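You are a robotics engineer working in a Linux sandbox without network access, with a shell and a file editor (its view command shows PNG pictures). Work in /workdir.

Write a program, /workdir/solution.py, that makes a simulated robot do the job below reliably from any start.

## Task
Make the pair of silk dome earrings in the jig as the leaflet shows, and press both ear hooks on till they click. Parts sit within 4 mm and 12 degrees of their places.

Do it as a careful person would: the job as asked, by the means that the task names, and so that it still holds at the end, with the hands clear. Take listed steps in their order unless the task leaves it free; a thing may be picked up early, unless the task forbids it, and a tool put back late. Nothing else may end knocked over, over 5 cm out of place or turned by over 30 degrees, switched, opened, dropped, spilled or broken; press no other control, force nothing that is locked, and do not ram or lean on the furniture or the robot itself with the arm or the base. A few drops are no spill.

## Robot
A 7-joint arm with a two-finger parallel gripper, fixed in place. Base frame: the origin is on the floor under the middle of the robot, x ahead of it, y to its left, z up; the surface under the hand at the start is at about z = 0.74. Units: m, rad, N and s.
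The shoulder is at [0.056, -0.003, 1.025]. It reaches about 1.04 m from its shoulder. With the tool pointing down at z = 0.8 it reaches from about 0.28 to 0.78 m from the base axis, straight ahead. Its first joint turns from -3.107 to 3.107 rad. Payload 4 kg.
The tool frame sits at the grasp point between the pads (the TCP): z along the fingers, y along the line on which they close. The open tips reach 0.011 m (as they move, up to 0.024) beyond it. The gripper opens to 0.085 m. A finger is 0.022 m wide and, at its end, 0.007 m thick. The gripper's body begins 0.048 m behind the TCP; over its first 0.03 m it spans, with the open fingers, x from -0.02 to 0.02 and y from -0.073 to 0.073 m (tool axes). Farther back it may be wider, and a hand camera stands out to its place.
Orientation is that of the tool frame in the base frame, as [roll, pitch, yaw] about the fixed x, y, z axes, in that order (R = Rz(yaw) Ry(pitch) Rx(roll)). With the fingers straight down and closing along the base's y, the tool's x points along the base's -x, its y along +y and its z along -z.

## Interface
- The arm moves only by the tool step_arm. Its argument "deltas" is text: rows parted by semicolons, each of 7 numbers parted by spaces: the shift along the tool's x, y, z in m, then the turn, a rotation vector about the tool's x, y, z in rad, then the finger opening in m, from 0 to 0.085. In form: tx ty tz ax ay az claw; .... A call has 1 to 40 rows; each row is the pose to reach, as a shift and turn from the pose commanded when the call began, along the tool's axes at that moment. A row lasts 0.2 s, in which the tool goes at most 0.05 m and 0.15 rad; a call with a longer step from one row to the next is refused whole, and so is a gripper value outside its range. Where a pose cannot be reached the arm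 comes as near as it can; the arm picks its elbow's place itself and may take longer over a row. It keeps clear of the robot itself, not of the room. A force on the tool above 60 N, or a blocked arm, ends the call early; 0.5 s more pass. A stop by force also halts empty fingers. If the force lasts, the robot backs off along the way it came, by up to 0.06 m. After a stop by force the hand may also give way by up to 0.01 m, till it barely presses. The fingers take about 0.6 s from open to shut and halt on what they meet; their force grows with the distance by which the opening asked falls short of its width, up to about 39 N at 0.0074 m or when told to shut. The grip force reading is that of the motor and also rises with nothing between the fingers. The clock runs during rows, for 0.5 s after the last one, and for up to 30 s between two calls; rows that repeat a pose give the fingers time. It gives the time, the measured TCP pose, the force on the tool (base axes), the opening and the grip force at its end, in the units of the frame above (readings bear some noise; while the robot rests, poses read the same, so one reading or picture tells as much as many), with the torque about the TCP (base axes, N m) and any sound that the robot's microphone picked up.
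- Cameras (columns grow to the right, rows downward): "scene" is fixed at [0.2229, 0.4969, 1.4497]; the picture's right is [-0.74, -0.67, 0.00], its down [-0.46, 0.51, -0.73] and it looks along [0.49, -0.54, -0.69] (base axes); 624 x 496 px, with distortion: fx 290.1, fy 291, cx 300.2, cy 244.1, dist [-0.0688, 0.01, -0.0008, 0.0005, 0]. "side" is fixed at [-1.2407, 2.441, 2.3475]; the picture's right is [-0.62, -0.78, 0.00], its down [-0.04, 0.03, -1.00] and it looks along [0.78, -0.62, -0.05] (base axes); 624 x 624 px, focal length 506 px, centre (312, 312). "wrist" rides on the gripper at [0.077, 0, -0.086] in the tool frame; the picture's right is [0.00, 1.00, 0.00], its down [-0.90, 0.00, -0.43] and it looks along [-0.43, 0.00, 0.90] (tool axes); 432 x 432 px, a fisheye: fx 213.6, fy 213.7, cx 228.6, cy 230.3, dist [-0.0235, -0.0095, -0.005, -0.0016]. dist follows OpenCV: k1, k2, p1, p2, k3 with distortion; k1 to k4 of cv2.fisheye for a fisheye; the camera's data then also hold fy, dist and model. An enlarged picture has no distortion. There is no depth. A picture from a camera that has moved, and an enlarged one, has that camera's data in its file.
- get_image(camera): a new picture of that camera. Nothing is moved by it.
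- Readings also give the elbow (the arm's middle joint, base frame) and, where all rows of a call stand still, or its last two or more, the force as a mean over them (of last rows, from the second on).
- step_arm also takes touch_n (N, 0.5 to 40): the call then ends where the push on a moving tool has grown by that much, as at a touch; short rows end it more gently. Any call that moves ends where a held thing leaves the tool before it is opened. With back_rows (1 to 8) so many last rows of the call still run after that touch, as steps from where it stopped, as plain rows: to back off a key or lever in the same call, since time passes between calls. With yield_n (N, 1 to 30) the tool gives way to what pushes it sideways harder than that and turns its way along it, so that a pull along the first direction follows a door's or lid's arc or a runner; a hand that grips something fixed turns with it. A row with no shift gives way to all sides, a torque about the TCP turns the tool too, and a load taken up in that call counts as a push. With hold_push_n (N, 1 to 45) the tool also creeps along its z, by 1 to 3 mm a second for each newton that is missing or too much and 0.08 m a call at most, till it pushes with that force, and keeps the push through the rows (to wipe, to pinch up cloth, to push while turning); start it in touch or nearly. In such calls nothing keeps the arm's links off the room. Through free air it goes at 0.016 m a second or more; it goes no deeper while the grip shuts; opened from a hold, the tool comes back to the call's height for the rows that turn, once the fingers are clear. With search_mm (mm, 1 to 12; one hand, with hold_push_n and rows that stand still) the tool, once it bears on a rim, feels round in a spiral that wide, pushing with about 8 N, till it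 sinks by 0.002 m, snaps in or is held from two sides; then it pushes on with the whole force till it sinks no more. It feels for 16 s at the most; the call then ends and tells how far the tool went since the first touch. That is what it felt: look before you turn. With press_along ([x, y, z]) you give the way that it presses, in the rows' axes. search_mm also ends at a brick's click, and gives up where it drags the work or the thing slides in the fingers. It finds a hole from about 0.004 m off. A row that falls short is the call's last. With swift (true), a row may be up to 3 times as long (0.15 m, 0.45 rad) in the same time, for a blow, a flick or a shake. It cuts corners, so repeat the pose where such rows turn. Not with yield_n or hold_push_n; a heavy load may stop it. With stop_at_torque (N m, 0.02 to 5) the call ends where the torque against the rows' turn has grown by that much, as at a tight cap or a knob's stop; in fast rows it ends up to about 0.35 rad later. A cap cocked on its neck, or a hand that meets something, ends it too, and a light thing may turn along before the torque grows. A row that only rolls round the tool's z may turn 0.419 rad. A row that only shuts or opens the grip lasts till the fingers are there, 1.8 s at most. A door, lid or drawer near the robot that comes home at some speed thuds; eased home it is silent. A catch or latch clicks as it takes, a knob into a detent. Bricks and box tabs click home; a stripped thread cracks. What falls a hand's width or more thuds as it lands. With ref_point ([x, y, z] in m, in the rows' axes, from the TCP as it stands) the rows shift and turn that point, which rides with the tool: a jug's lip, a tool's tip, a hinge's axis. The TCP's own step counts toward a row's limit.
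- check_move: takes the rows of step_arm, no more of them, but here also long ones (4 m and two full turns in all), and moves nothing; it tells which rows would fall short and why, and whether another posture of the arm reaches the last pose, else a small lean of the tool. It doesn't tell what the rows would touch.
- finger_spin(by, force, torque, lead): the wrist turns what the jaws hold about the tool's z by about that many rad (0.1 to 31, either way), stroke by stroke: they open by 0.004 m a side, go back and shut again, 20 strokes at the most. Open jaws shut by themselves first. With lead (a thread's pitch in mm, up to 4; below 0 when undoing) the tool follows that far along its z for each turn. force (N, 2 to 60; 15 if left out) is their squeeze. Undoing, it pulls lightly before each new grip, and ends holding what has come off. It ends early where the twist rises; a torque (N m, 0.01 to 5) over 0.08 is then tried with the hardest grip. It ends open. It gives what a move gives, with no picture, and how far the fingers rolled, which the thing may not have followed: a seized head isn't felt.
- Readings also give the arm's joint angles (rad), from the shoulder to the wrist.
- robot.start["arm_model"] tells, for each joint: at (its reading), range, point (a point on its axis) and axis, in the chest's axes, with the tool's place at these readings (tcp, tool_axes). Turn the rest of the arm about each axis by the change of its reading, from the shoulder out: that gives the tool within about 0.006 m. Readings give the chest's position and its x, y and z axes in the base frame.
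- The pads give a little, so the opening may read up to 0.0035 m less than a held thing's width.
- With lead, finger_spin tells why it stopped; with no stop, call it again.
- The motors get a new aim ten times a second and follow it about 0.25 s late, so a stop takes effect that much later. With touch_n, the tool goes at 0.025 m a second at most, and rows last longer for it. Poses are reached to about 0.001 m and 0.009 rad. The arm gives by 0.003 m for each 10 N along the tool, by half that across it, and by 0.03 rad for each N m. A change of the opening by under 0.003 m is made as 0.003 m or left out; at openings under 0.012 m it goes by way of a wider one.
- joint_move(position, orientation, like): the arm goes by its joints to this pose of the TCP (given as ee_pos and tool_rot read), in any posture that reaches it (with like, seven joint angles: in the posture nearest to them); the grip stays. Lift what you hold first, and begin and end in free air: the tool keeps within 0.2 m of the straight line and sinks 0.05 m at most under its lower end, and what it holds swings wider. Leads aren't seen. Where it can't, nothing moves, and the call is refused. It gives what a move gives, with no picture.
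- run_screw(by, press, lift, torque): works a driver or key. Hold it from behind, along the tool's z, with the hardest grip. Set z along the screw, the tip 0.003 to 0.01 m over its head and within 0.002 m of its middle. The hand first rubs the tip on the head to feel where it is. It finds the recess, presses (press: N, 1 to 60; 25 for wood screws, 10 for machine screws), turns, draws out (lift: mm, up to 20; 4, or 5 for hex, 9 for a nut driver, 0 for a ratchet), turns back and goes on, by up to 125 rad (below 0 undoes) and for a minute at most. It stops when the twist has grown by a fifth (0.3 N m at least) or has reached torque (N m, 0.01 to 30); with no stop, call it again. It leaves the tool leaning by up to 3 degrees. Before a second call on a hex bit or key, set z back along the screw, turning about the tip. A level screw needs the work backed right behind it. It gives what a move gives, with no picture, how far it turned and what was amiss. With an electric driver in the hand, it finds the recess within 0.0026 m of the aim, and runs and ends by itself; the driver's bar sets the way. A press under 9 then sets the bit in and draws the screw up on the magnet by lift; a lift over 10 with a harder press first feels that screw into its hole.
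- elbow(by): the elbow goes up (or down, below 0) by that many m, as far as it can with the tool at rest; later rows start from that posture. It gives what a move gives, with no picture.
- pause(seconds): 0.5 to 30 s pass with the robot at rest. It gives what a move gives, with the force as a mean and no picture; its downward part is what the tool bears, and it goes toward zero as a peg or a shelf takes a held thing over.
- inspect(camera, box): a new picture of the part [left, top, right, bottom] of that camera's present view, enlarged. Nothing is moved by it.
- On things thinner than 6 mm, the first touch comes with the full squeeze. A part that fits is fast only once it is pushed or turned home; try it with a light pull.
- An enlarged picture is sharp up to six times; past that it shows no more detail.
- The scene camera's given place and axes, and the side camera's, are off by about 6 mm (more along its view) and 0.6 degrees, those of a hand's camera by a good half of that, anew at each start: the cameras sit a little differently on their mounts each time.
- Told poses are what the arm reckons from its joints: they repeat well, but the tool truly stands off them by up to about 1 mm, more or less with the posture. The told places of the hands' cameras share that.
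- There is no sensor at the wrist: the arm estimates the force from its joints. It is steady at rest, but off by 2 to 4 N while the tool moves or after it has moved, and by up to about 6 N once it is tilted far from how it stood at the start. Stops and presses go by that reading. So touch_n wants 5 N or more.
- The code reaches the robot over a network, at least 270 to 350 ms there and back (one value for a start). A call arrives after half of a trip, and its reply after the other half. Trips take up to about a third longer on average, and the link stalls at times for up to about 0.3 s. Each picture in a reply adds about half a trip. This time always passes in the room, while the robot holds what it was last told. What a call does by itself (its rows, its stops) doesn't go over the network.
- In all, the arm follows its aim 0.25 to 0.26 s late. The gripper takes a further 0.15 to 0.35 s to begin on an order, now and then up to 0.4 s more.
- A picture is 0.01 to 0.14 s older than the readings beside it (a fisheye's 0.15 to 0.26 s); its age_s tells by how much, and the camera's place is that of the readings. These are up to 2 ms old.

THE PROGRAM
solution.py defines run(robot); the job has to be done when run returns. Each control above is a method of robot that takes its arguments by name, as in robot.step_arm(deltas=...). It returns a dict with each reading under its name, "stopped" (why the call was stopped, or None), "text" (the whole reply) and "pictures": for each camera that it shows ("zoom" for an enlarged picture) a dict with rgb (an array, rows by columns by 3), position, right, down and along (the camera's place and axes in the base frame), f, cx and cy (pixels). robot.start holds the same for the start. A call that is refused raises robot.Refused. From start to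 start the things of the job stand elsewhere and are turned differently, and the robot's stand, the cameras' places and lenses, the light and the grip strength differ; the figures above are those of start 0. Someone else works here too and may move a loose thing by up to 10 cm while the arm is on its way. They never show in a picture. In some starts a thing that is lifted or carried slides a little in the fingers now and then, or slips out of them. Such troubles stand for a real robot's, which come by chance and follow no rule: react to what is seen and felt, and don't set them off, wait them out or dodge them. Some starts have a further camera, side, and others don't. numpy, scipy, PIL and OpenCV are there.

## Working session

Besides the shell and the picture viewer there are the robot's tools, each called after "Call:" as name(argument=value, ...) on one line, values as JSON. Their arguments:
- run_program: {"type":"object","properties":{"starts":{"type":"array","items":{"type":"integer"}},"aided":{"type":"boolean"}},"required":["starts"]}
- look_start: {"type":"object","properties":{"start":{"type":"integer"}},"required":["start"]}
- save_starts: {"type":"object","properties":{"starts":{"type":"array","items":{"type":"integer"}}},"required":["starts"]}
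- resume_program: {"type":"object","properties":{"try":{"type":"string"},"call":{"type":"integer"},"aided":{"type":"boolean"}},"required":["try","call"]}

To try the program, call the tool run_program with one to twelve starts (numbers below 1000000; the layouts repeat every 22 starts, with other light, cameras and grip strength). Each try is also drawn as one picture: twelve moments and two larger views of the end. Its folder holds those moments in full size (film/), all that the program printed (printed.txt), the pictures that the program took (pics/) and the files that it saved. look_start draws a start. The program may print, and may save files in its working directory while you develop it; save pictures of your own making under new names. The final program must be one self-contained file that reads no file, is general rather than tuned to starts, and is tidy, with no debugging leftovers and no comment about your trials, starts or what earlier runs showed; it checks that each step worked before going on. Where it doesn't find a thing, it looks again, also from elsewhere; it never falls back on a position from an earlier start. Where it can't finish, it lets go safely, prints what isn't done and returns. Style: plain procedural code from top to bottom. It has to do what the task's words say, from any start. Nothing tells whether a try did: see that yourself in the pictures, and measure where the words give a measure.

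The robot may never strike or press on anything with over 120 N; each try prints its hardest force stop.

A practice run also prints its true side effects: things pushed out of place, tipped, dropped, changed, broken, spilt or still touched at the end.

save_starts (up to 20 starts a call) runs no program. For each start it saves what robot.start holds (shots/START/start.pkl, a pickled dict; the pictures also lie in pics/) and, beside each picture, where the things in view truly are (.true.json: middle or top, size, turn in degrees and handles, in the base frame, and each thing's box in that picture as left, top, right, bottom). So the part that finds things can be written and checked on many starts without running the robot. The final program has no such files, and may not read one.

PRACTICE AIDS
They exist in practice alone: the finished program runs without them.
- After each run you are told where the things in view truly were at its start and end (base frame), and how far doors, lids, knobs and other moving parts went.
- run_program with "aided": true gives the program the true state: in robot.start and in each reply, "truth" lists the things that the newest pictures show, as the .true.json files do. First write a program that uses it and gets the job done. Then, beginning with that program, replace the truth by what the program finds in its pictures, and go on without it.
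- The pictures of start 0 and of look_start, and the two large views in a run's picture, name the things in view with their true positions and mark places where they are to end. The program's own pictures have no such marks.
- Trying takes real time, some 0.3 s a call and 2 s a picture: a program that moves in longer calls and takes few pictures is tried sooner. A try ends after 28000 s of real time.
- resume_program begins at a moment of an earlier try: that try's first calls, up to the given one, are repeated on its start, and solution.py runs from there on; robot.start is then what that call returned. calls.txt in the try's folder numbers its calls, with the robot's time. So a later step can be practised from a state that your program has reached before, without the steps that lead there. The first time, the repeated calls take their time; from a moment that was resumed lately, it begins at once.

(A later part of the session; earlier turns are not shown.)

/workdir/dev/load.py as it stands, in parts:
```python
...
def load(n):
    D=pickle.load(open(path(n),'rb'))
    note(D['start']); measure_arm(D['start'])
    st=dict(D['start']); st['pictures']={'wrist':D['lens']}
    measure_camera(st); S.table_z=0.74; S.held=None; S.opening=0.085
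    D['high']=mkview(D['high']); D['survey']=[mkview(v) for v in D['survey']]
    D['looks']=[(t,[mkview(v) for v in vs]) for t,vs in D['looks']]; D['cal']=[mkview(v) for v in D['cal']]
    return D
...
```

```bash
cd /workdir && cat dev/src/50_table.py dev/src/60_find.py
```

```text
# ---------------------------------------------------------------- what is on the table

def ground():
    """The table and the board."""
    board = np.r_[S.board.c[:2], S.table_z]
    return [solid([0.7, 0, S.table_z - 0.1], [1, 1, 0.1]), solid(board, np.r_[BOARD_HALF + MM, BOARD_THICKNESS], S.board.R)]


def over_board(points, margin=0.0):
    return np.all(np.abs((points - S.board.c) @ S.board.R)[..., :2] < BOARD_HALF - margin, axis=-1)


def height_above_ground(part):
    return clearance(part.c, part.R, KINDS[part.kind].spheres, ground())


def middle_of(thing):
    return placed(KINDS[thing.kind].middle * UP, thing) if thing.kind else thing.c


def bulk(thing):
    """The solids that stand for a thing; one that is only known by its colour gets a generous column."""
    if thing.kind is None:
        radius, height = {"gold": (0.012, 0.045), "teal": (0.022, 0.0), "blue": (0.012, 0.0)}[thing.colour]
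        return [solid(thing.c, [0, 0, height], radius=radius)]
    if thing.kind == "jig":
        return [solid(middle_of(thing), JIG_HALF, thing.R)]
    spheres = KINDS[thing.kind].spheres
    return [solid(c, radius=r + 0.5 * MM) for c, r in zip(placed(spheres[:, :3], thing), spheres[:, 3])]


def assembled():
    return [part for station in S.stations for part in station.parts]


def obstacles(but=None):
    solids = ground() + S.stands + S.clutter + S.bumps
    if S.leaflet is not None:
        face = S.leaflet.R @ about_y(LEAFLET_LEAN)
        solids.append(solid(S.leaflet.c + face @ [0.05, 0, 0.15], [0.05, S.leaflet.half, 0.15], face, 0.004))
    for thing in S.loose + assembled() + [S.jig]:
        if thing is not None and thing is not but:
            solids += bulk(thing)
    return np.array(solids)


def clutter_round(views, part):
    """Solids for what both pictures show close to a part: other parts, and the little pegs on the mat."""
    middle = middle_of(part)
    level = S.table_z + 3 * MM + BOARD_THICKNESS * over_board(middle)
    steps = np.arange(-0.036, 0.036, 0.5 * MM)
    points = np.stack(np.meshgrid(middle[0] + steps, middle[1] + steps, [level], indexing="ij"), axis=-1)[:, :, 0]
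    tall, low, hidden = [], [], []
    for view in views:
        pixels = project(view, points.reshape(-1, 3)).reshape(points.shape[:2] + (2,))
        colours = np.max([colour_map(view, colour) for colour in ("gold", "teal", "blue")], axis=0)
        hidden.append(sample(np.float32(silhouette(view, part, (3 if part.kind == "dome" else 1.5) * MM)), pixels) > 0.5)
        tall.append((sample(colours, pixels) > 0.8) & ~hidden[-1])
        low.append((sample(colour_map(view, "brown"), pixels) > 0.75) & over_board(points, 0.008) & ~hidden[-1])
    solids = []
    for seen, height, least in ((tall, 0.014, 60), (low, 2.5 * MM, 6)):
        labels, count = ndimage.label(np.all(np.logical_or(seen, hidden), axis=0) & np.any(seen, axis=0))
        for patch in (points[labels == k] for k in range(1, count + 1)):
            if len(patch) >= least:
                centre, size, angle = cv2.minAreaRect(patch[:, :2].astype(np.float32))
                solids.append(solid(np.r_[centre, level], np.r_[np.divide(size, 2), height], about_z(np.radians(angle))))
    return solids


def plan_view(view, z, cell):
    """A wide view redrawn as seen from straight above: the points of a level, their pixels, and which are seen."""
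    xs, ys = np.arange(0.28, 1.0, cell), np.arange(-0.6, 0.6, cell)
    points = np.stack(np.meshgrid(xs, ys, [z], indexing="ij"), axis=-1)[:, :, 0]
    position, axes = camera_pose(view)
    sight = points - position
    in_tool = sight @ view.R
    seen = ((sight @ axes[:, 2] > 0.52 * np.linalg.norm(sight, axis=2)) & (in_tool[..., 0] > -0.63 * in_tool[..., 2]))
    pixels = np.full(points.shape[:2] + (2,), -9.0)
    pixels[seen] = project(view, points[seen])
    return points, pixels, seen & np.all((pixels > 1) & (pixels < np.array(view.rgb.shape[1::-1]) - 2), axis=2)


def grey_patches(view, z, cell):
    """The points of each large patch that is not wood: the mat, the leaflet, the floor."""
    points, pixels, seen = plan_view(view, z, cell)
    rgb = sample(view.rgb, pixels)
    red = tints(cv2.GaussianBlur(rgb, (0, 0), 1))[0]
    levels = np.clip(128 + 600 * red[seen], 0, 255).astype(np.uint8)
    limit = (cv2.threshold(levels, 0, 255, cv2.THRESH_OTSU)[0] - 128) / 600
    grey = seen & (red < limit) & (rgb[..., 0] > 0.45 * np.median(rgb[seen, 0]))
    labels, count = ndimage.label(ndimage.binary_opening(grey, disc(0.01 / cell)))
    return [points[labels == k] for k in range(1, count + 1) if np.sum(labels == k) * cell ** 2 > 0.002]


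def fullest_stretch(values, half):
    """The middle of the stretch of a given half length that holds most values, and how many it holds."""
    values = np.sort(values)
    middles = np.arange(values[0], values[-1], 0.5 * MM)
    counts = np.searchsorted(values, middles + half) - np.searchsorted(values, middles - half)
    counts = ndimage.gaussian_filter1d(counts.astype(float), 6)
    return middles[counts.argmax()], counts.max()


def find_board(view):
    """Looks for the board in a wide view, and takes its mat as the measure of grey."""
    cell = 2 * MM
    for patch in grey_patches(view, S.table_z + BOARD_THICKNESS, cell):
        options = [about_z(angle) for angle in np.radians(np.arange(-30, 30, 0.25))]
        fits = np.array([[fullest_stretch(patch @ R[:, k], BOARD_HALF[k] - 3 * MM) for k in (0, 1)] for R in options])
        best = fits[:, :, 1].sum(axis=1).argmax()
        inside = fits[best, :, 1].min()
        if inside * cell ** 2 > 0.75 * 4 * np.prod(BOARD_HALF) and inside > 0.85 * len(patch):
            S.board = SimpleNamespace(c=options[best] @ np.r_[fits[best, :, 0], S.table_z], R=options[best])
            S.cast = S.cast + np.median(tints(sample(view.rgb, project(view, patch[::20])[None])), axis=(1, 2))
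            return True
    return False


def find_leaflet(views):
    """Fits a line to the foot of the leaflet, which stands behind the board."""
    feet = []
    for view in views:
        for patch in grey_patches(view, S.table_z, 2 * MM):
            behind = patch[((patch - S.board.c) @ S.board.R)[:, 0] > BOARD_HALF[0] + 0.012]
            if len(behind) > 0.8 * len(patch):
                feet += [behind[behind[:, 1] == y][0] for y in np.unique(behind[:, 1])]
    S.leaflet = None
    if len(feet) > 40:
        feet = np.array(feet)
        options = [(angle, level) for angle in np.radians(np.arange(-20, 20, 0.5))
                   for level in np.percentile(feet @ about_z(angle)[:, 0], np.arange(2, 50, 3))]
        near = [np.abs(feet @ about_z(angle)[:, 0] - level) < 0.004 for angle, level in options]
        best = np.argmax(np.sum(near, axis=1))
        R = about_z(options[best][0])
        foot = feet[near[best]] @ R
        ends = np.percentile(foot[:, 1], [0.5, 99.5])
        S.leaflet = SimpleNamespace(c=R @ [np.median(foot[:, 0]), ends.mean(), S.table_z], R=R, half=np.ptp(ends) / 2)


def hidden_by_leaflet(view, points):
    """Which points of the table a camera cannot see because the leaflet is in the way."""
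    if S.leaflet is None:
        return np.zeros(points.shape[:-1], bool)
    face = S.leaflet.R @ about_y(LEAFLET_LEAN)
    eye, ends = (camera_pose(view)[0] - S.leaflet.c) @ face, (points - S.leaflet.c) @ face + [0.006, 0, 0]
    share = eye[0] / (eye[0] - np.maximum(ends[..., 0], 0))
    return (ends[..., 0] > 0) & (np.abs(eye[1] + share * (ends[..., 1] - eye[1])) < S.leaflet.half + 0.04)


def spot_jig(view):
    """Where a wide view shows two dark holes in a dark frame, and how clearly."""
    cell = 2 * MM
    points, pixels, seen = plan_view(view, S.table_z + 0.028, cell)
    marks = cv2.morphologyEx(sample(colour_map(view, "light"), pixels), cv2.MORPH_BLACKHAT, disc(0.022 / cell))
    silk = sample(cv2.dilate(colour_map(view, "teal") + colour_map(view, "blue"), disc(5)), pixels) > 0.4
    marks = np.minimum(marks, 1.2) * (seen & ~silk & ~hidden_by_leaflet(view, points))
    marks = cv2.dilate(marks, disc(3))
    offsets = np.stack(np.meshgrid(*[np.arange(-44, 45) * cell] * 2, [0], indexing="ij"), axis=-1)[:, :, 0]
    best = None
    for angle in np.radians(np.arange(0, 180, 4)):
        local = np.abs(offsets @ about_z(angle))
        edge = np.max(local[..., :2] - JIG_HALF[:2], axis=2)
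        from_hole = np.hypot(local[..., 0] - HOLES[1, 0], local[..., 1])
        frame, holes, plate = np.abs(edge) < 3 * MM, from_hole < 4 * MM, (edge < -0.01) & (from_hole > 0.011)
        score = cv2.filter2D(marks, -1, frame / frame.sum() + 0.5 * holes / holes.sum() - 2 * plate / plate.sum())
        if best is None or score.max() > best.match:
            middle = points.reshape(-1, 3)[score.argmax()]
            best = SimpleNamespace(kind="jig", c=middle - KINDS["jig"].height * UP, R=about_z(angle), match=score.max())
    return best


def find_hole(views, near):
    """The middle of the mouth of an empty hole of the jig near a point, or None."""
    rays = []
    for view in views:
        scale = pixels_per_metre(view, near)
        light = colour_map(view, "light")
        dark = cv2.GaussianBlur(cv2.morphologyEx(light, cv2.MORPH_BLACKHAT, np.ones((int(0.014 * scale),) * 2)),
                                (0, 0), 1.5 * MM * scale)
        pixels = np.stack(np.meshgrid(*map(np.arange, dark.shape[::-1])), axis=-1)
        dark[np.linalg.norm(pixels - project(view, near), axis=2) > 0.013 * scale] = 0
        if dark.max() < 0.6:
            return None
        patches = ndimage.label(dark > 0.4 * dark.max())[0]
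        rays.append(ray(view, pixels[patches == patches.flat[dark.argmax()]].mean(axis=0)))
    return crossing(rays)


def fit_jig(views, rough):
    """The jig's pose from two enlarged pictures, or None; it may lean on the edge of the board."""
    holes = [find_hole(views, point) for point in placed(HOLES, rough)]
    if any(hole is None for hole in holes) or abs(np.linalg.norm(holes[1] - holes[0]) - 0.08) > 0.003:
        return None
    level = turn(shortest_turn(rough.R[:, 0], holes[1] - holes[0])) @ rough.R
    rolled = [level @ turn([roll, 0, 0]) for roll in np.radians(np.arange(-21, 22, 7))]
    tries = [fit(views, pose("jig", np.mean(holes, axis=0) - R @ HOLES.mean(axis=0), R), reach=1.5 * MM) for R in rolled]
    return max(tries, key=lambda jig: jig.match)


def spot_parts(view):
    """Gold, teal and blue patches in a wide view: things of which only the colour and a line of sight are known."""
    cell, eye = 1.5 * MM, camera_pose(view)[0]
    points, pixels, seen = plan_view(view, S.table_z + 0.019, cell)
    seen &= ~hidden_by_leaflet(view, points) & (np.linalg.norm(points - eye, axis=2) < 0.36)
    seen &= sample(view.rgb[..., 1] + view.rgb[..., 2], pixels) > 20
    spots = []
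    for colour, size in (("gold", 3 * MM), ("teal", 8 * MM), ("blue", 4 * MM)):
        strength = cv2.GaussianBlur(sample(colour_map(view, colour), pixels) * seen, (0, 0), size / cell)
        peaks = (strength == cv2.dilate(strength, disc(6 * size / cell))) & (strength > 0.45)
        spots += [SimpleNamespace(kind=None, colour=colour, c=point, eye=eye) for point in points[peaks]]
    return spots


def same_thing(part, thing):
    """Whether a known part accounts for another part, or for a patch of colour."""
    if thing.kind is not None:
        return np.linalg.norm(middle_of(part) - middle_of(thing)) < 0.008
    shape = KINDS[part.kind]
    aside = np.cross(placed(shape.spheres[:, :3], part) - thing.eye, unit(thing.c - thing.eye))
    return thing.colour == shape.colour and np.min(np.linalg.norm(aside, axis=1) - shape.spheres[:, 3]) < 0.005

# ---------------------------------------------------------------- finding things

def view_from_above(y):
    """A wide view of the whole work place."""
    p, R = np.array([0.47, y, S.table_z + 0.29]), hand(0, 0.25)
    if S.board is None:
        swing_to(p, R)
        glide(rest=1)
    else:
        travel(p, R, rest=2)
    return wide_view()


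def get_bearings():
    """Finds the board, the leaflet and roughly the jig, and then the loose parts."""
    for y in (0, 0.18, -0.18):
        S.overview = view_from_above(y)
        if find_board(S.overview):
            break
    else:
        raise Setback("the board is not to be seen")
    find_leaflet([S.overview])
    S.jig = spot_jig(S.overview)
    survey()


def survey(wide=False):
    """Looks over the board, or with `wide` over all the table within reach, and lists the loose things."""
    rows = [(-0.24, 0.0)] * wide + [(-0.07, 0.0), (0.1, 0.15)]
    columns = np.arange(-2, 3) * 0.2 if wide else np.arange(-1, 2) * 0.2
    if S.p[1] > S.board.c[1]:
        columns = columns[::-1]
    spots, S.survey = [], []
    for row, (ahead, tilt) in enumerate(rows):
        for left in columns[::(-1) ** row]:
            R = hand(0, tilt)
            p = within_reach(S.board.c + S.board.R @ [ahead, left, 0.23] - R @ S.mount_p, R)
            while clearance(p, R, moving_spheres(), obstacles()) < 0.02 and p[2] < S.table_z + 0.25:
                p = within_reach(p + [-0.01, 0, 0.01], R)
            travel(p, R, rest=2)
            S.survey.append(wide_view())
            spots += spot_parts(S.survey[-1])
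    S.loose = [part for part in S.loose if part.kind and any(same_thing(part, spot) for spot in spots)]
    for spot in sorted(spots, key=lambda spot: flat_distance(spot.c, spot.eye)):
        if not any(same_thing(thing, spot) if thing.kind else thing.colour == spot.colour
                   and flat_distance(thing.c, spot.c) < 0.014 for thing in S.loose + assembled()):
            S.loose.append(spot)


def without(things, thing):
    return [other for other in things if other is not thing]


def look_at(thing):
    """Looks closely at a loose thing and puts what it turns out to be in its place; returns that, or None."""
    colour, near = KINDS[thing.kind].colour if thing.kind else thing.colour, middle_of(thing)
    try:
        for aside in (0, 1.6):
            views = stereo_views(near, 0.045, aside=aside)
            part = recognise(views, colour, near)
            if part is not None and part.match > 0.6 or all(core(view, colour, near, 0.025) is None for view in views):
                break
    finally:
        S.loose = without(S.loose, thing)
    if part is None or part.match < 0.45 or any(same_thing(other, part) for other in assembled()):
        return None
    S.loose = [other for other in S.loose if not same_thing(part, other)] + [part]
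    gap = height_above_ground(part)
    if S.calibrated and abs(gap) < 2.5 * MM:
        S.table_z += gap
    if part.kind == "pin" and part.R[2, 2] > 0.9 and abs(gap) < 0.015:
        S.stands = [stand for stand in S.stands if flat_distance(stand, part.c) > 0.02]
        S.stands.append(solid(part.c, [0.016, 0.016, 0.008], S.board.R))
    S.clutter = clutter_round(views, part)
    return part


def find(kind):
    """A loose part of a kind, just measured."""
    for wide in (False, True, None):
        while True:
            options = [thing for thing in S.loose if thing.kind == kind or not thing.kind and thing.colour == KINDS[kind].colour]
            if not options:
                break
            part = look_at(min(options, key=lambda thing: (thing.kind is None, thing.c[0])))
            if part is not None and part.kind == kind:
                return part
        if wide is not None:
            survey(wide)
    raise Setback(f"no {kind} is to be seen")


def calibrate():
    """Measures how the camera really sits on the hand, by looking at a pin from all round."""
    pin, pairs, pins = find("pin"), [], []
    middle = placed(KINDS["pin"].height / 2 * UP, pin)
    stances = [(-2.1, 0), (-0.9, 0.45), (0.3, -0.3), (1.5, 0.45), (2.1, 0)]
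    for side, tilt in stances[::-1 if joints_for(S.p, S.R)[6] < 0 else 1]:
        R = hand(heading(middle) + side, tilt)
        if viewpoints(middle, R, 0.16, 0.4):
            views = stereo_views(middle, 0.035, 0.16, orientations=[R])
            seen = recognise(views, "gold", middle_of(pin))
            if seen is not None and seen.kind == "pin" and seen.match > 0.55:
                pairs.append(views)
                pins.append(seen)
    if len(pairs) < 3 or solve_mount(pairs, pins) > 2.2 * MM:
        S.mount_error = np.zeros(6)
        raise Setback("the camera could not be calibrated")
    gap = height_above_ground(fit([view for views in pairs for view in views], pins[0], reach=0.008))
    S.table_z += gap * (abs(gap) < 0.008)
    find_board(S.overview)
    find_leaflet([S.overview] + S.survey)
    S.calibrated = True


def locate_jig():
    """Measures the jig's pose, first where it was last seen and then wherever a wide view shows it."""
    for y in (None, 0, 0.18, -0.18):
        rough = S.jig if y is None else spot_jig(view_from_above(y))
        if rough is None:
            continue
        if S.jig is not None and rough.R[:, 0] @ S.jig.R[:, 0] < 0:
            rough.R = rough.R @ about_z(np.pi)
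        views = stereo_views(middle_of(rough), 0.1, 0.23, 0.33)
        jig = fit(views, fit(views, rough, reach=0.008)) if assembled() else fit_jig(views, rough)
        if jig is not None and jig.match > 0.35:
            move_jig_in_mind(jig)
            return
    raise Setback("the jig is not to be seen")


def move_jig_in_mind(jig):
    """Takes a new pose of the jig as true, and lets what stands in it go along."""
    for part in assembled():
        own = in_tool(part, S.jig.c, S.jig.R)
        part.c, part.R = placed(own.c, jig), jig.R @ own.R
    S.jig = jig
```

```bash
cd /workdir && cat dev/src/70_handle.py dev/src/80_build.py; cat dev/load.py
```

```text
# ---------------------------------------------------------------- taking and holding

def near_solids(point, but=None):
    """The obstacles that the hand could touch while it works at a point."""
    solids = obstacles(but)
    height = solids[:, 2] + np.linalg.norm(solids[:, 3:6], axis=1) + solids[:, 15] - point[2]
    return solids[distances(point[None], solids)[:, 0] < np.where(height > 0.02, 0.35, 0.11)]


def finger_sweep(width):
    return np.vstack([hand_spheres(width), hand_spheres(min(width + FINGER_GAP * (1 + (width > 0.05)), 0.085))])


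def grasp_orientations(part, slants):
    """(cost, part, tool orientation) for closing across a part's axis, with the hand at these slants to it."""
    options = []
    for own in [part] + [reversed_part(part)] * (part.kind in REVERSIBLE):
        base = own.R if part.kind == "jig" else with_axis(own.R[:, 2])
        for spin in np.radians(np.arange(0, 360, 180 if part.kind == "jig" else 15)):
            for slant in np.radians(slants):
                R = base @ hand(spin, slant)
                lean, roll = angle_between(R[:, 2], -UP), abs(R[2, 1])
                wire_in_the_way = part.kind == "hook" and abs(slant) < 0.6 and abs(R[:, 1] @ own.R[:, 0]) > 0.4
                if lean < 0.82 and not wire_in_the_way:
                    options.append((lean + 2 * roll + 0.8 * (slant < 0) + 0.12 * effort(part.c, R), own, R))
    return sorted(options, key=lambda option: option[0])


def reach_in(part, R, offset, spheres, solids):
    """The deepest free grasp with the part `offset` from the middle of the pads, or None."""
    shape = KINDS[part.kind]
    hold, depth = shape.grip, shape.grip.depth
    for _ in range(3):
        p = placed(hold.height * UP, part) - R @ [offset, 0, tip_reach(hold.width) - depth]
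        room = clearance(p, R, spheres, solids)
        if room > 1.2 * MM:
            break
        depth -= (1.3 * MM - room) / -R[2, 2]
        if depth < 1.8 * MM:
            return None
    else:
        return None
    held = in_tool(part, p, R)
    back = max(0.022, 0.008 + np.max(tip_reach(hold.width) - placed(shape.spheres[:, :3], held)[:, 2] + shape.spheres[:, 3]))
    way = [p - d * R[:, 2] for d in np.arange(0.005, back, 0.005)] + [p + 0.015 * UP, p + 0.03 * UP]
    if not all(reachable(q, R, 0.5) for q in (p, way[-3], way[-1])) or min(clearance(q, R, spheres, solids) for q in way) < MM:
        return None
    beside = clearance(p, R, spheres, solids[2:]) if len(solids) > 2 else 1
    cost = (250 * max(min(hold.depth, 0.0045) - depth, 0) + 40 * abs(offset) + 120 * max(0.005 - beside, 0)
            + 0.5 * (not reachable(p, R)))
    return SimpleNamespace(part=part, p=p, R=R, held=held, back=back, cost=cost)


def plan_grasp(part, slants, further_cost):
    """The best grasp of a part, or None. `further_cost` rates a grasp for what follows, and gives None if it won't do."""
    spheres = finger_sweep(KINDS[part.kind].grip.width)
    solids = np.vstack([ground(), near_solids(middle_of(part), part)[2:]])
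    best = None
    for cost, own, R in grasp_orientations(part, slants):
        if best is not None and cost > best.cost:
            break
        if not reachable(middle_of(part) - 0.02 * R[:, 2], R, 1):
            continue
        grasps = [reach_in(own, R, offset * MM, spheres, solids) for offset in (0, 4, -4, 6, -6, 7.5, -7.5)]
        for grasp in sorted(filter(None, grasps), key=lambda grasp: grasp.cost)[:1]:
            grasp.cost += cost
            if best is None or grasp.cost < best.cost:
                more = further_cost(grasp)
                if more is not None and (best is None or grasp.cost + more < best.cost):
                    grasp.cost += more
                    best = grasp
    return best


def check_hold(reply):
    """Raises a setback if what was held is gone."""
    if S.held is not None and (S.width < S.held_width - 0.003 or "left the" in str(reply["stopped"])):
        kind, S.held = S.held.kind, None
        raise Setback(f"the {kind} slipped out")


def look_in_hand(carried=True):
    """Measures the held part's pose in the tool frame anew; returns how far it has shifted."""
    before, shape = S.held, SimpleNamespace(**vars(KINDS[S.held.kind]))
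    squash, across = min(S.width / shape.grip.width, 1) - 1, before.R[1]

    def squeezed(points):
        return points + squash * np.outer(points @ across, across) if before.kind in ("dome", "bead") else points

    shape.outlines = [(colour, [squeezed(piece) for piece in pieces]) for colour, pieces in shape.outlines]
    shape.wire = None if shape.wire is None else squeezed(shape.wire)
    view = close_view(placed(shape.height / 2 * UP, in_room(before)), 0.012 + shape.height / 2)
    view.p, view.R = np.zeros(3), np.eye(3)
    # One picture cannot tell depth: a part sits off along the pads when gripped, and slides downwards when carried.
    visible = unit(np.cross([0, 1, 0], middle_of(before) - camera_pose(view)[0]))
    down = S.R[2] * [1, 0, 1]
    along = unit(visible + 8 * down * (down @ visible)) if carried else np.array([1.0, 0, 0])
    ways = [np.r_[0.01 * along, 0, 0, 0], [0, 0.002, 0, 0, 0, 0], [0, 0, 0, 0, 0.02 if before.kind in REVERSIBLE else 0.3, 0]]
    if before.kind == "hook":
        ways.append(np.r_[0, 0, 0, before.R[:, 2]])
    held = max((fit([view], before, shape, reach, ways) for reach in (2 * MM, 7 * MM)), key=lambda part: part.match)
    if filled([view], held) < 0.35 or held.match < 0.25:
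        raise Setback(f"the {before.kind} is not seen in the fingers")
    S.held = held
    return np.linalg.norm(held.c - before.c)


def take_hold(grasp):
    """Closes the fingers on a part, after a last look at it from just above."""
    part, R, shape = grasp.part, grasp.R, KINDS[grasp.part.kind]
    set_fingers(shape.grip.width + FINGER_GAP * (1 + (part.kind == "jig")))
    travel(grasp.p - grasp.back * R[:, 2], R, rest=3)
    view = close_view(middle_of(part), 0.09 if part.kind == "jig" else 0.03)
    seen = fit([view], part, ways=np.c_[0.005 * R.T[:2], np.zeros((2, 3))])
    if seen.match < 0.3 or np.linalg.norm(seen.c - part.c) > 0.004:
        raise Setback(f"the {part.kind} is no longer where it was")
    p = grasp.p + seen.c - part.c
    glide(p - grasp.back * R[:, 2], R)
    if glide(p, R, step=3 * MM, rest=2, touch_n=6)["stopped"]:
        short = (p - S.p) @ R[:, 2]
        tips = [S.p + S.R @ [0, side * (S.width / 2 + 0.0035), tip_reach(S.width) + 0.005] for side in (1, -1)]
        glide(S.p - 1.2 * MM * R[:, 2], rest=1)
        if short > 1.5 * MM:
            S.bumps += [solid(tip, [0.004, 0.002, 0.004], S.R) for tip in tips]
            raise Setback(f"the fingers met something beside the {part.kind}")
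    set_fingers(shape.grip.squeeze)
    if part.kind != "dome" and abs(S.width - shape.grip.width) > 0.003:
        set_fingers(shape.grip.width + FINGER_GAP)
        raise Setback(f"the fingers did not close on the {part.kind}")
    # Closing puts the part midway between the pads and its axis parallel to them.
    held = in_tool(seen, S.p, S.R)
    square = shortest_turn(held.R[:, 2], held.R[:, 2] * [1, 0, 1])
    S.held = moved(held, np.r_[0, -placed(shape.grip.height * UP, held)[1], 0, square], shape.grip.height)
    S.held_width = S.width
    S.loose = [thing for thing in S.loose if not same_thing(part, thing)]
    S.clutter, S.bumps = [], []


def pick_up(grasp):
    take_hold(grasp)
    if grasp.part.kind == "jig":
        S.jig = None
    else:
        look_in_hand(carried=False)
    check_hold(glide(S.p + 0.03 * UP, step=0.008))


def let_go(rise):
    """Opens the fingers a little and lifts them clear."""
    width, S.held = KINDS[S.held.kind].grip.width, None
    set_fingers(width + FINGER_GAP + 0.003)
    glide(S.p + rise * UP, step=0.012)


def free_spots(half):
    """Places on the table in front of the board with room round them, the most central first."""
    solids = obstacles()[1:]
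    spots = [np.r_[(S.board.c + S.board.R @ [-BOARD_HALF[0] - gap, left, 0])[:2], S.table_z]
             for gap in (0.07, 0.1) for left in np.arange(-0.36, 0.37, 0.02)]
    room = balls(np.array([(0, y, 0.01) for y in np.linspace(-half, half, 7)]), 0)
    return sorted((spot for spot in spots if spot[0] > 0.37 and clearance(spot, S.board.R, room, solids) > 0.062),
                  key=lambda spot: abs(spot[1]))


def set_down(spot, R):
    """Sets the held thing down with its middle over a spot, by touch; returns where it then is."""
    shape = KINDS[S.held.kind]
    load = np.c_[placed(shape.spheres[:, :3], S.held), shape.spheres[:, 3]]
    p = spot + 0.1 * UP - R @ middle_of(S.held)
    p = p - clearance(p, R, np.vstack([load, hand_spheres(S.width)]), ground()) * UP
    travel(p + 0.015 * UP, R)
    check_hold(glide(p - 0.004 * UP, R, step=2 * MM, touch_n=14 if S.held.kind == "jig" else 6))
    thing = in_room(S.held)
    let_go(0.04)
    return thing

# ---------------------------------------------------------------- the jig

def jig_stands_well():
    """Whether the jig is level, within easy reach, and borne up under both holes."""
    feet = placed(np.array([(x, y, 0) for x in (-0.052, 0.052) for y in (-0.014, 0.014)]), S.jig)
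    borne = over_board(feet).all() or not over_board(feet, -0.018).any()
    return borne and S.jig.R[2, 2] > np.cos(0.04) and 0.36 < np.linalg.norm(S.jig.c[:2]) < 0.67


def ready_jig():
    """Finds the jig; if it leans on the board's edge or hangs over it, sets it flat on the table."""
    locate_jig()
    if not jig_stands_well():
        for thing in list(S.loose):
            if thing.kind in (None, "pin") and flat_distance(thing.c, S.jig.c) < 0.1 and any(thing is t for t in S.loose):
                look_at(thing)
        S.clutter = []
        grasp = plan_grasp(S.jig, (0, 15, -15, 25, -25), lambda grasp: 0)
        if grasp is None:
            raise Setback("the jig cannot be gripped")
        start = S.jig.c
        pick_up(grasp)
        spot = min(free_spots(0.055), key=lambda spot: abs(spot[1] - np.clip(start[1], -0.1, 0.1)), default=None)
        if spot is None:
            raise Setback("there is no room for the jig")
        ends = [S.board.R @ about_z(side) @ S.held.R.T for side in (np.pi / 2, -np.pi / 2)]
        S.jig = set_down(spot, min(ends, key=lambda R: effort(spot, R)))
        locate_jig()
        if not jig_stands_well():
            raise Setback("the jig does not stand level")
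    S.jig_ready = True


# ---------------------------------------------------------------- building an earring

def seat_of(station, kind):
    """The axis on which a part goes on, the point where its foot enters, and the point where that ends up."""
    if kind == "pin":
        mouth = placed(HOLES[station.hole], S.jig)
        return S.jig.R[:, 2], mouth, mouth - HOLE_DEPTH * S.jig.R[:, 2]
    pin = station.parts[0]
    return pin.R[:, 2], placed(KINDS["pin"].height * UP, pin), placed(KINDS[kind].seat * UP, pin)


def plan_placing(held, station):
    """The best tool orientation for putting a held part on, and how far short of its seat the hand must stop."""
    axis, entry, seat = seat_of(station, held.kind)
    spheres, solids = finger_sweep(KINDS[held.kind].grip.width), near_solids(seat)
    best = None
    for spin in np.radians(np.arange(0, 360, 15)):
        R = with_axis(axis) @ about_z(spin) @ held.R.T
        p = seat - R @ held.c
        if not (reachable(p, R) and reachable(p + 0.09 * axis, R)):
            continue
        cost = 0.1 * effort(p, R) + 0.15 * abs(joints_for(p, R)[6]) + 0.3 * abs(joints_for(p, R)[4])
        for short in np.arange(0, np.linalg.norm(entry - seat) - 0.0045, MM):
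            if best is not None and cost + 30 * short > best.cost:
                break
            if min(clearance(p + (short + up) * axis, R, spheres, solids) for up in (0, 0.006, 0.015, 0.03)) > 0:
                best = SimpleNamespace(R=R, short=short, cost=cost + 30 * short)
                break
    return best


def fetch(kind, station):
    """Picks up a part of a kind so that it can be put on; one that lies badly is first laid out afresh."""
    def placing_cost(grasp):
        plan = plan_placing(grasp.held, station)
        return None if plan is None else plan.cost - 0.5

    slants = (0, 15, 30, 45, 50, 57, 65, -15, -30)
    for _ in range(3):
        part = find(kind)
        grasp = plan_grasp(part, slants, placing_cost)
        if grasp is not None:
            pick_up(grasp)
            return
        grasp = plan_grasp(part, range(-165, 181, 15), lambda grasp: 0)
        if grasp is None:
            raise Setback(f"the {kind} cannot be gripped")
        pick_up(grasp)
        lay_out()
    raise Setback(f"the {kind} cannot be gripped the right way")


def lay_out():
    """Sets the held part down on a free spot of the table, turned so that it is easy to take."""
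    spots = free_spots(0.02)
    if not spots:
        raise Setback("there is no free spot")
    spot, axis = spots[0], S.R @ S.held.R[:, 2]
    outward = np.sign(spot[1] - S.jig.c[1]) if S.jig is not None else 1
    turns = [0] if axis[2] > 0.9 else outward * np.array([1.6, 2.1, 1.1, 2.6]) + heading(spot) - heading(axis)
    options = [about_z(angle) @ S.R for angle in list(turns) + [0, np.pi / 2, -np.pi / 2, np.pi]]
    R = next((R for R in options if reachable(spot + 0.02 * UP, R, 0.5)), S.R)
    S.loose.append(set_down(spot, R))


def measure_pin(station, views):
    """Fits the free end of a pin and lets its parts go along; returns whether it was seen."""
    pin, top = station.parts[0], station.parts[-1]
    shape = SimpleNamespace(**vars(KINDS["pin"]))
    shape.middle = shape.height
    if top is not pin:
        shape.outlines = [("gold", [shaft(max(KINDS[top.kind].seat + KINDS[top.kind].height, 0.034) / MM)])]
    ways = np.diag([0.01, 0.01, 0.004, 0.05, 0.05, 0])[:5]
    seen = max((fit(views, pin, shape, reach, ways) for reach in (2.5 * MM, 8 * MM)), key=lambda part: part.match)
    if seen.match < 0.35:
        return False
    for part in station.parts[::-1]:
        own = in_tool(part, pin.c, pin.R)
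        part.c, part.R = placed(own.c, seen), seen.R @ own.R
    return True


def sight_seat(station, R):
    """Measures the hole or the pin's tip with the hand turned as it will be for putting the part on."""
    axis, entry, _ = seat_of(station, S.held.kind)
    upright = handy_orientations(entry, lean_and_side(S.R)[1])
    views = stereo_views(entry - 0.012 * axis * bool(station.parts), 0.026, 0.15, 0.55, [R] + upright)
    if station.parts:
        return measure_pin(station, views)
    mouth = find_hole(views, entry)
    if mouth is not None:
        move_jig_in_mind(fit(views, pose("jig", S.jig.c + mouth - entry, S.jig.R), reach=MM, ways=0.1 * ANY_WAY[:3]))
    return mouth is not None


def put_on(station):
    """Threads the held part on its pin, or stands a pin in its hole, and lets go."""
    kind = S.held.kind
    station.doubt = True
    for offset in (0, 0, 1.8 * MM, -1.8 * MM):
        plan = plan_placing(S.held, station)
        if plan is None or not sight_seat(station, plan.R):
            raise Setback(f"there is no way to put the {kind} on")
        axis, entry, seat = seat_of(station, kind)
        aside = offset * unit(np.cross(axis, plan.R[:, 1]))
        look_in_hand()
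        for _ in range(3):
            R = turn(shortest_turn(plan.R @ S.held.R[:, 2], axis)) @ plan.R
            hover = entry + 0.008 * axis + aside - R @ S.held.c
            travel(hover, R, rest=2)
            if look_in_hand() < 0.5 * MM and np.linalg.norm(np.cross(S.p - hover, axis)) < 0.6 * MM:
                break
        stop = seat + (plan.short if plan.short else -MM) * axis
        reply = glide(stop + aside - R @ S.held.c, R, step=2 * MM, rest=1, touch_n=6)
        threaded = (entry - in_room(S.held).c) @ axis
        check_hold(reply)
        if threaded > 0.004:
            station.expected = in_room(S.held)
            let_go(0.012 + KINDS[kind].height + threaded)
            return
        check_hold(glide(S.p + 0.02 * axis, step=0.006))
    raise Setback(f"the {kind} does not go on")


def seen_on_pin(views, station, kind):
    """The pose of a part of a kind that the pictures show on a station's pin (a pin: in the hole), or None."""
    axis, entry, seat = seat_of(station, kind)
    shape = SimpleNamespace(**vars(KINDS[kind]))
    shape.outlines = [(shape.colour, shape.outlines[0][1])]
    ways = np.diag([0.005, 0.005, 0.01, 0.1, 0.1, kind == "hook"])
    spins = np.radians(np.arange(0, 360, 30 if kind == "hook" else 360))
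    rises = [0.0015] if kind == "hook" else np.arange(0, np.linalg.norm(entry - seat), 0.005)
    part = max((fit(views, pose(kind, seat + rise * axis, with_axis(axis) @ about_z(spin)), shape, ways=ways)
                for rise in rises for spin in spins), key=lambda part: part.match * filled(views, part))
    centred = np.linalg.norm(np.cross(part.c - seat, axis)) < 0.004 and part.R[:, 2] @ axis > np.cos(0.25)
    return part if centred and part.match > 0.35 and filled(views, part) > 0.6 else None


def review(station):
    """Looks at a station and brings the list of its parts up to date."""
    for again in (False, True):
        if again:
            locate_jig()
        target = placed(HOLES[station.hole], S.jig) + (0.035 if len(station.parts) > 2 else 0.022) * UP
        views = stereo_views(target, 0.036, 0.16, 0.55, aside=1.5 * again)
        for kind in ORDER[:len(station.parts) + 1][::-1]:
            level = ORDER.index(kind)
            part = seen_on_pin(views, station, kind)
            if part is not None:
                break
        else:
            level, part = -1, None
        if again or level + 1 >= len(station.parts):
            break
    station.parts = station.parts[:max(level, 0)] + [part] * (part is not None)
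    station.doubt = False


def rise_of(station):
    """How far the top part stands above its seat."""
    top = station.parts[-1]
    axis, _, seat = seat_of(station, top.kind)
    return (top.c - seat) @ axis


def wire_error(station):
    """The turn that would make a hook's wire point along the jig, the same way for both earrings."""
    along = S.jig.R[:, 0] * (-1 if S.jig.R[:, 0] @ S.wire_way < 0 else 1)
    return wrap(heading(along) - heading(station.parts[-1].R[:, 0]))


def press_home(station):
    """Grips the top part from above and pushes it down; a hook is first turned, and pushed until it clicks."""
    part = station.parts[-1]
    axis, rise = part.R[:, 2], rise_of(station)
    spin = turn(axis * wire_error(station)) if part.kind == "hook" else np.eye(3)
    station.parts.pop()
    station.doubt = True
    try:
        grasp = plan_grasp(part, [0], lambda grasp: 0 if reachable(grasp.p, spin @ grasp.R) else None)
    finally:
        station.parts.append(part)
    if grasp is None:
        raise Setback(f"the {part.kind} cannot be gripped to be pressed")
    take_hold(grasp)
    centre = middle_of(in_room(S.held))
    glide(centre + spin @ (S.p - centre), spin @ S.R, rest=1)
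    force = 30 if part.kind == "hook" and not station.clicked else 6
    reply = glide(S.p - (rise + 0.002 + 0.0003 * force) * axis, step=MM, rest=1, touch_n=force)
    station.clicked |= part.kind == "hook" and "click" in reply["text"]
    glide(S.p + 0.0003 * force * axis, step=2 * MM)
    let_go(0.045)


def next_job(station):
    """The stage that a station is at, and what has to be done there; nothing if the earring is finished."""
    count = len(station.parts)
    if station.doubt:
        return 0, review
    if count and rise_of(station) > 2.5 * MM:
        return count - 0.5, press_home
    if count < len(ORDER):
        return count, add_part
    if not station.clicked or abs(wire_error(station)) > np.radians(6):
        return count - 0.5, press_home
    return np.inf, None


def add_part(station):
    fetch(ORDER[len(station.parts)], station)
    put_on(station)


# ---------------------------------------------------------------- the whole job

def back_off():
    """Lifts the hand clear after a setback, and sets down what it still holds."""
    glide(within_reach(S.p + 0.05 * UP, S.R), step=0.015)
    if S.held is not None:
        lay_out()
    set_fingers(0.085)


def attempt(step, *arguments):
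    """Runs a step; after a setback, takes stock of the table and returns what went wrong."""
    try:
        step(*arguments)
        return None
    except (Setback, S.robot.Refused) as setback:
        reason = str(setback)
    for _ in range(3):
        try:
            if S.board is not None:
                back_off()
                survey()
            break
        except (Setback, S.robot.Refused):
            continue
    return reason


def run(robot):
    vars(S).update(robot=robot, table_z=0.74, cast=np.zeros(2), opening=0.085, held=None, board=None, leaflet=None,
                   jig=None, calibrated=False, loose=[], stands=[], clutter=[], bumps=[], wire_way=np.array([0.01, -1, 0]))
    S.stations = [SimpleNamespace(hole=hole, parts=[], doubt=False, clicked=False, tries=0, reason=None) for hole in (0, 1)]
    note(robot.start)
    measure_arm(robot.start)
    measure_camera(robot.start)
    for step in (get_bearings, calibrate, ready_jig):
        reasons = []
        while len(reasons) < 5 and (reason := attempt(step)):
            reasons.append(reason)
        if len(reasons) == 5:
            print(f"Not done: neither earring is begun, because {reasons[-1]}.")
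            return
    while True:
        open_stations = [station for station in S.stations if station.tries < 45 and next_job(station)[1]]
        if not open_stations:
            break
        station = min(open_stations, key=lambda station: next_job(station)[0])
        station.tries += 1
        station.reason = attempt(next_job(station)[1], station) or station.reason
    attempt(view_from_above, 0)
    for station in S.stations:
        if next_job(station)[1]:
            print(f"Not done: earring {station.hole + 1} has {len(station.parts)} of its 5 parts ({station.reason}).")
import pickle, glob, sys, os
_src=''.join(open(f).read() for f in sorted(glob.glob('/workdir/dev/src/*.py')))
exec(compile(_src,'/workdir/dev/_built.py','exec'),globals())
open('/workdir/dev/_built.py','w').write(_src)
from PIL import Image
def path(n): return glob.glob(f'/workdir/runs/01[01]_start{n}/data.pkl')[0]
def mkview(d): return SimpleNamespace(lens=d['lens'],rgb=d['lens']['rgb'].astype(np.float32),p=d['p'],R=d['R'],width=d['width'],maps={})
def load(n):
    D=pickle.load(open(path(n),'rb'))
    note(D['start']); measure_arm(D['start'])
    st=dict(D['start']); st['pictures']={'wrist':D['lens']}
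    measure_camera(st); S.table_z=0.74; S.held=None; S.opening=0.085
    D['high']=mkview(D['high']); D['survey']=[mkview(v) for v in D['survey']]
    D['looks']=[(t,[mkview(v) for v in vs]) for t,vs in D['looks']]; D['cal']=[mkview(v) for v in D['cal']]
    return D
def sheet(ims,cols,size,out):
    rows=(len(ims)+cols-1)//cols
    W=np.zeros((rows*size,cols*size,3),np.uint8)
    for i,im in enumerate(ims):
        im=np.clip(im,0,255).astype(np.uint8)
        if im.ndim==2: im=np.dstack([im]*3)
        s=size/max(im.shape[:2]); im=cv2.resize(im,None,fx=s,fy=s,interpolation=cv2.INTER_AREA if s<1 else cv2.INTER_CUBIC)[:size,:size]
        W[i//cols*size:i//cols*size+im.shape[0],i%cols*size:i%cols*size+im.shape[1]]=im
    Image.fromarray(W).save(out)
np.set_printoptions(precision=2,suppress=True,linewidth=170)
def setcast(D):
    S.cast=(0,0); b=np.array([t for t in D['truth'] if t['name']=='earring board'][0]['centre'])
    g=np.stack(np.meshgrid(np.linspace(-.1,.1,20),np.linspace(-.24,.24,40),[0]),-1).reshape(-1,3)+b
    r,gn=tints(sample(D['high'].rgb,project(D['high'],g)[None]))
    S.cast=(float(np.median(r)),float(np.median(gn)))
def draw(view,part,shape=None,crop=None,size=300):
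    shape=shape or KINDS[part.kind]
    c=project(view,part.c+part.R[:,2]*shape.height*0.45)[0]; h=(crop or (0.1 if part.kind=='jig' else 0) or max(shape.height*0.62,0.024 if part.kind=='dome' else 0.013))*pixels_per_metre(view,part.c)
    s=size/(2*h); M=np.array([[s,0,size/2-s*c[0]],[0,s,size/2-s*c[1]]])
    im=cv2.warpAffine(view.rgb,M,(size,size),flags=cv2.INTER_CUBIC).clip(0,255).astype(np.uint8)
    pts=np.vstack([outline(view,pc,part)[0] for _,pc in shape.outlines])
    if shape.wire is not None: pts=np.vstack([pts,shape.wire])
    for u in project(view,placed(pts,part)):
        u=M@np.r_[u,1]; cv2.circle(im,(int(u[0]*16),int(u[1]*16)),18,(255,0,255),-1,cv2.LINE_AA,4)
    cv2.putText(im,f"{part.kind} {getattr(part,'match',0):.2f} {np.degrees(angle_between(part.R[:,2],UP)):.0f}",(3,14),0,0.5,(255,255,255),1,cv2.LINE_AA)
    return im
def colour_of(name): return 'teal' if 'dome' in name else 'blue' if 'bead' in name else 'gold'
```

```bash
cd /workdir; ls runs shots | head -80; cat dev/collect.py | head -80; python -c "import pyflakes" 
```

```text
runs:
002_start0
003_start1
004_start1
005_start1
006_start1
007_start1
008_start1
009_start1
010_start0
010_start3
010_start8
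011_start1
011_start10
011_start11
011_start2
011_start4
011_start5
011_start6
011_start7
011_start9

shots:
0
1
10
11
2
3
4
5
6
7
8
9
import pickle, time
KINDS={}
def check_hold(): pass
def obstacles(): return S.solids
def run(robot):
    S.robot=robot; note(robot.start); S.opening=0.085; S.held=None; S.table_z=0.74
    measure_arm(robot.start); measure_camera(robot.start)
    truth={}
    class Tap:
        def __getattr__(self,n):
            f=getattr(robot,n)
            def g(**k):
                r=f(**k)
                for t in r.get('truth',[]): truth[(t['name'],round(t['centre'][0],2),round(t['centre'][1],2))]=t
                return r
            return g
    S.robot=Tap()
    out=dict(start={k:v for k,v in robot.start.items() if k!='pictures'},lens={k:v for k,v in S.lens.items()},looks=[])
    def keep(v): return dict(lens=v.lens,p=v.p,R=v.R,width=v.width)
    try:
        S.solids=[solid([0.7,0,0.64],[1,1,0.1])]
        swing_to(np.array([0.47,0,1.03]),hand(0,0.25))
        glide(rest=1)
        out['high']=keep(wide_view())
        S.robot.get_image(camera='scene')
        pins=[t for t in truth.values() if 'pin' in t['name']]
        bd=[t for t in truth.values() if 'earring board' in t['name']]
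        b=np.array(bd[0]['centre']) if bd else np.mean([t['centre'] for t in pins],0)+[0.085,0,0]
        S.solids.append(solid([b[0],b[1],0.74],[0.13,0.27,0.011]))
        lean=about_y(0.467)
        S.solids.append(solid(np.array([b[0]+0.16,b[1],0.74])+lean@[0.05,0,0.15],[0.05,0.28,0.15],lean))
        for t in pins: S.solids.append(solid(t['centre'],[0,0,0.03],radius=0.006))
        out['survey']=[]
        for i,x in enumerate((-0.24,-0.07,0.1)):
            for y in (-0.22,0,0.22)[::(-1)**i]:
                R=hand(0,0.15 if i==2 else 0)
                p=within_reach(np.array([b[0]+x,b[1]+y,0.97])-R@S.mount_p,R)
                travel(p,R,rest=2); out['survey'].append(keep(wide_view()))
        things=[t for t in truth.values() if 'board' not in t['name'] and 'leaflet' not in t['name'] and t['centre'][2]>0.7]
        seen=[]
        for t in sorted(things,key=lambda t:t['centre'][1]):
            if any(np.linalg.norm(np.array(t['centre'])-c)<0.005 for c in seen): continue
            c=np.array(t['centre']); seen.append(c)
            try:
                vs=stereo_views(c,0.1,0.22) if 'jig' in t['name'] else stereo_views(c,0.042)
                out['looks'].append((t,[keep(v) for v in vs]))
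            except Setback as e: print(t,e)
        c=np.array([t for t in truth.values() if 'pin' in t['name']][0]['centre']); out['cal']=[]; out['calpin']=c
        for side,tilt in ((-2.1,0),(-0.9,0.45),(0.3,-0.3),(1.5,0.45),(2.1,0)):
            try: out['cal']+=[keep(v) for v in stereo_views(c,0.035,0.16,[hand(heading(c)+side,tilt)])]
            except Setback as e: print('cal',side,e)
    finally:
        out['truth']=list(truth.values())
        pickle.dump(out,open('data.pkl','wb'))
        print(len(out['looks']),len(out.get('cal',[])))Traceback (most recent call last):
  File "<string>", line 1, in <module>
    import pyflakes
ModuleNotFoundError: No module named 'pyflakes'
```

View /workdir/start0/pics/000_scene.png

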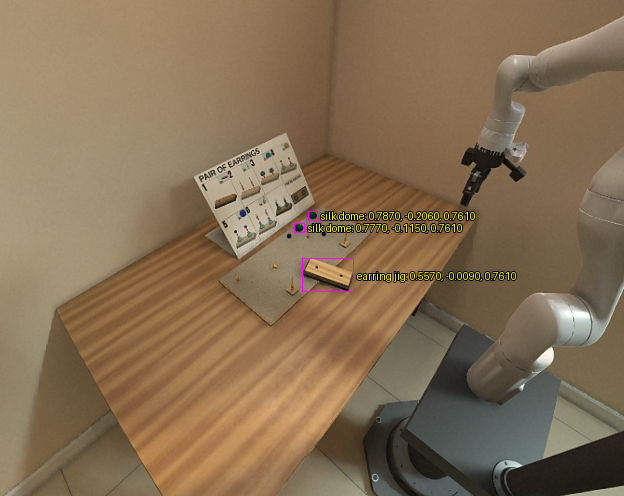

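```bash
cd /workdir && df -h . | tail -1; du -sh runs/*| tail -4; ls runs/011_start1 runs/011_start1/pics | head -30; head -5 runs/011_start1/calls.txt | cut -c1-300; python - <<'E'
import pickle
D=pickle.load(open('runs/011_start1/data.pkl','rb'))
print(D['start'].keys()); print(D['start']['text'][:1500]); print(D['truth'][:3]); print(D['looks'][0][1][0]['lens']['rgb'].shape, {k:v for k,v in D['looks'][0][1][0]['lens'].items() if k!='rgb'})
E
```

```text
/dev/vda        252G  2.0G   80G   3% /
41M	runs/011_start5
38M	runs/011_start6
39M	runs/011_start7
39M	runs/011_start9
runs/011_start1:
calls.txt
data.pkl
film
film.png
pics
printed.txt
solution.py

runs/011_start1/pics:
000_scene.json
000_scene.png
000_side.json
000_side.png
000_wrist.json
000_wrist.png
004_wrist.json
004_wrist.png
005_scene.json
005_scene.png
007_wrist.json
007_wrist.png
010_wrist.json
010_wrist.png
012_wrist.json
012_wrist.png
015_wrist.json
015_wrist.png
017_wrist.json
017_wrist.png
1 7.8 s joint_move
2 9.0 s step_arm
3 9.4 s get_image
4 10.0 s get_image
5 12.8 s step_arm
dict_keys(['stopped', 'text', 'time', 'ee_pos', 'tool_rot', 'force', 'moment', 'grip_width', 'grip_force', 'joint angles', 'elbow', 'chest position', 'chest axes', 'truth', 'arm_model'])
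time: 0.0
ee_pos: [0.3814, 0.2563, 1.0127]
tool_rot: [-3.14, 0.0, -3.138]
force: [0.0, 0.0, 0.0]
moment: [0.0, 0.0, 0.0]
grip_width: 0.085
grip_force: 0.0
joint angles: [0.468, 0.295, -0.271, 1.632, 0.084, 1.229, 2.391]
elbow: [0.1697, 0.0493, 1.4279]
chest position: [0.0001, 0.0002, 1.0246]
chest axes: [[1.0, 0.0004, 0.0], [-0.0004, 1.0, 0.0], [0.0, 0.0, 1.0]]
[{'name': 'earring jig', 'centre': [0.523, -0.005, 0.762], 'size': [0.15, 0.064, 0.023], 'yaw': -179.0, 'tilt': 0, 'foot_top_z': [0.751, 0.774]}, {'name': 'pearl drop pin', 'centre': [0.55, 0.16, 0.783], 'size': [0.009, 0.009, 0.064], 'yaw': -90.0, 'tilt': 0, 'foot_top_z': [0.751, 0.815]}, {'name': 'silk dome', 'centre': [0.725, -0.076, 0.761], 'size': [0.036, 0.036, 0.02], 'yaw': 9.0, 'tilt': 0, 'foot_top_z': [0.751, 0.772]}]
(432, 432, 3) {'position': array([ 0.6741, -0.0952,  0.9052]), 'right': array([-9.e-04, -1.e+00,  9.e-04]), 'down': array([-0.9049,  0.0012,  0.4255]), 'along': array([-4.255e-01, -4.000e-04, -9.049e-01]), 'f': 659.1, 'cx': -60.4, 'cy': 298.0, 'age_s': 0.182}
```

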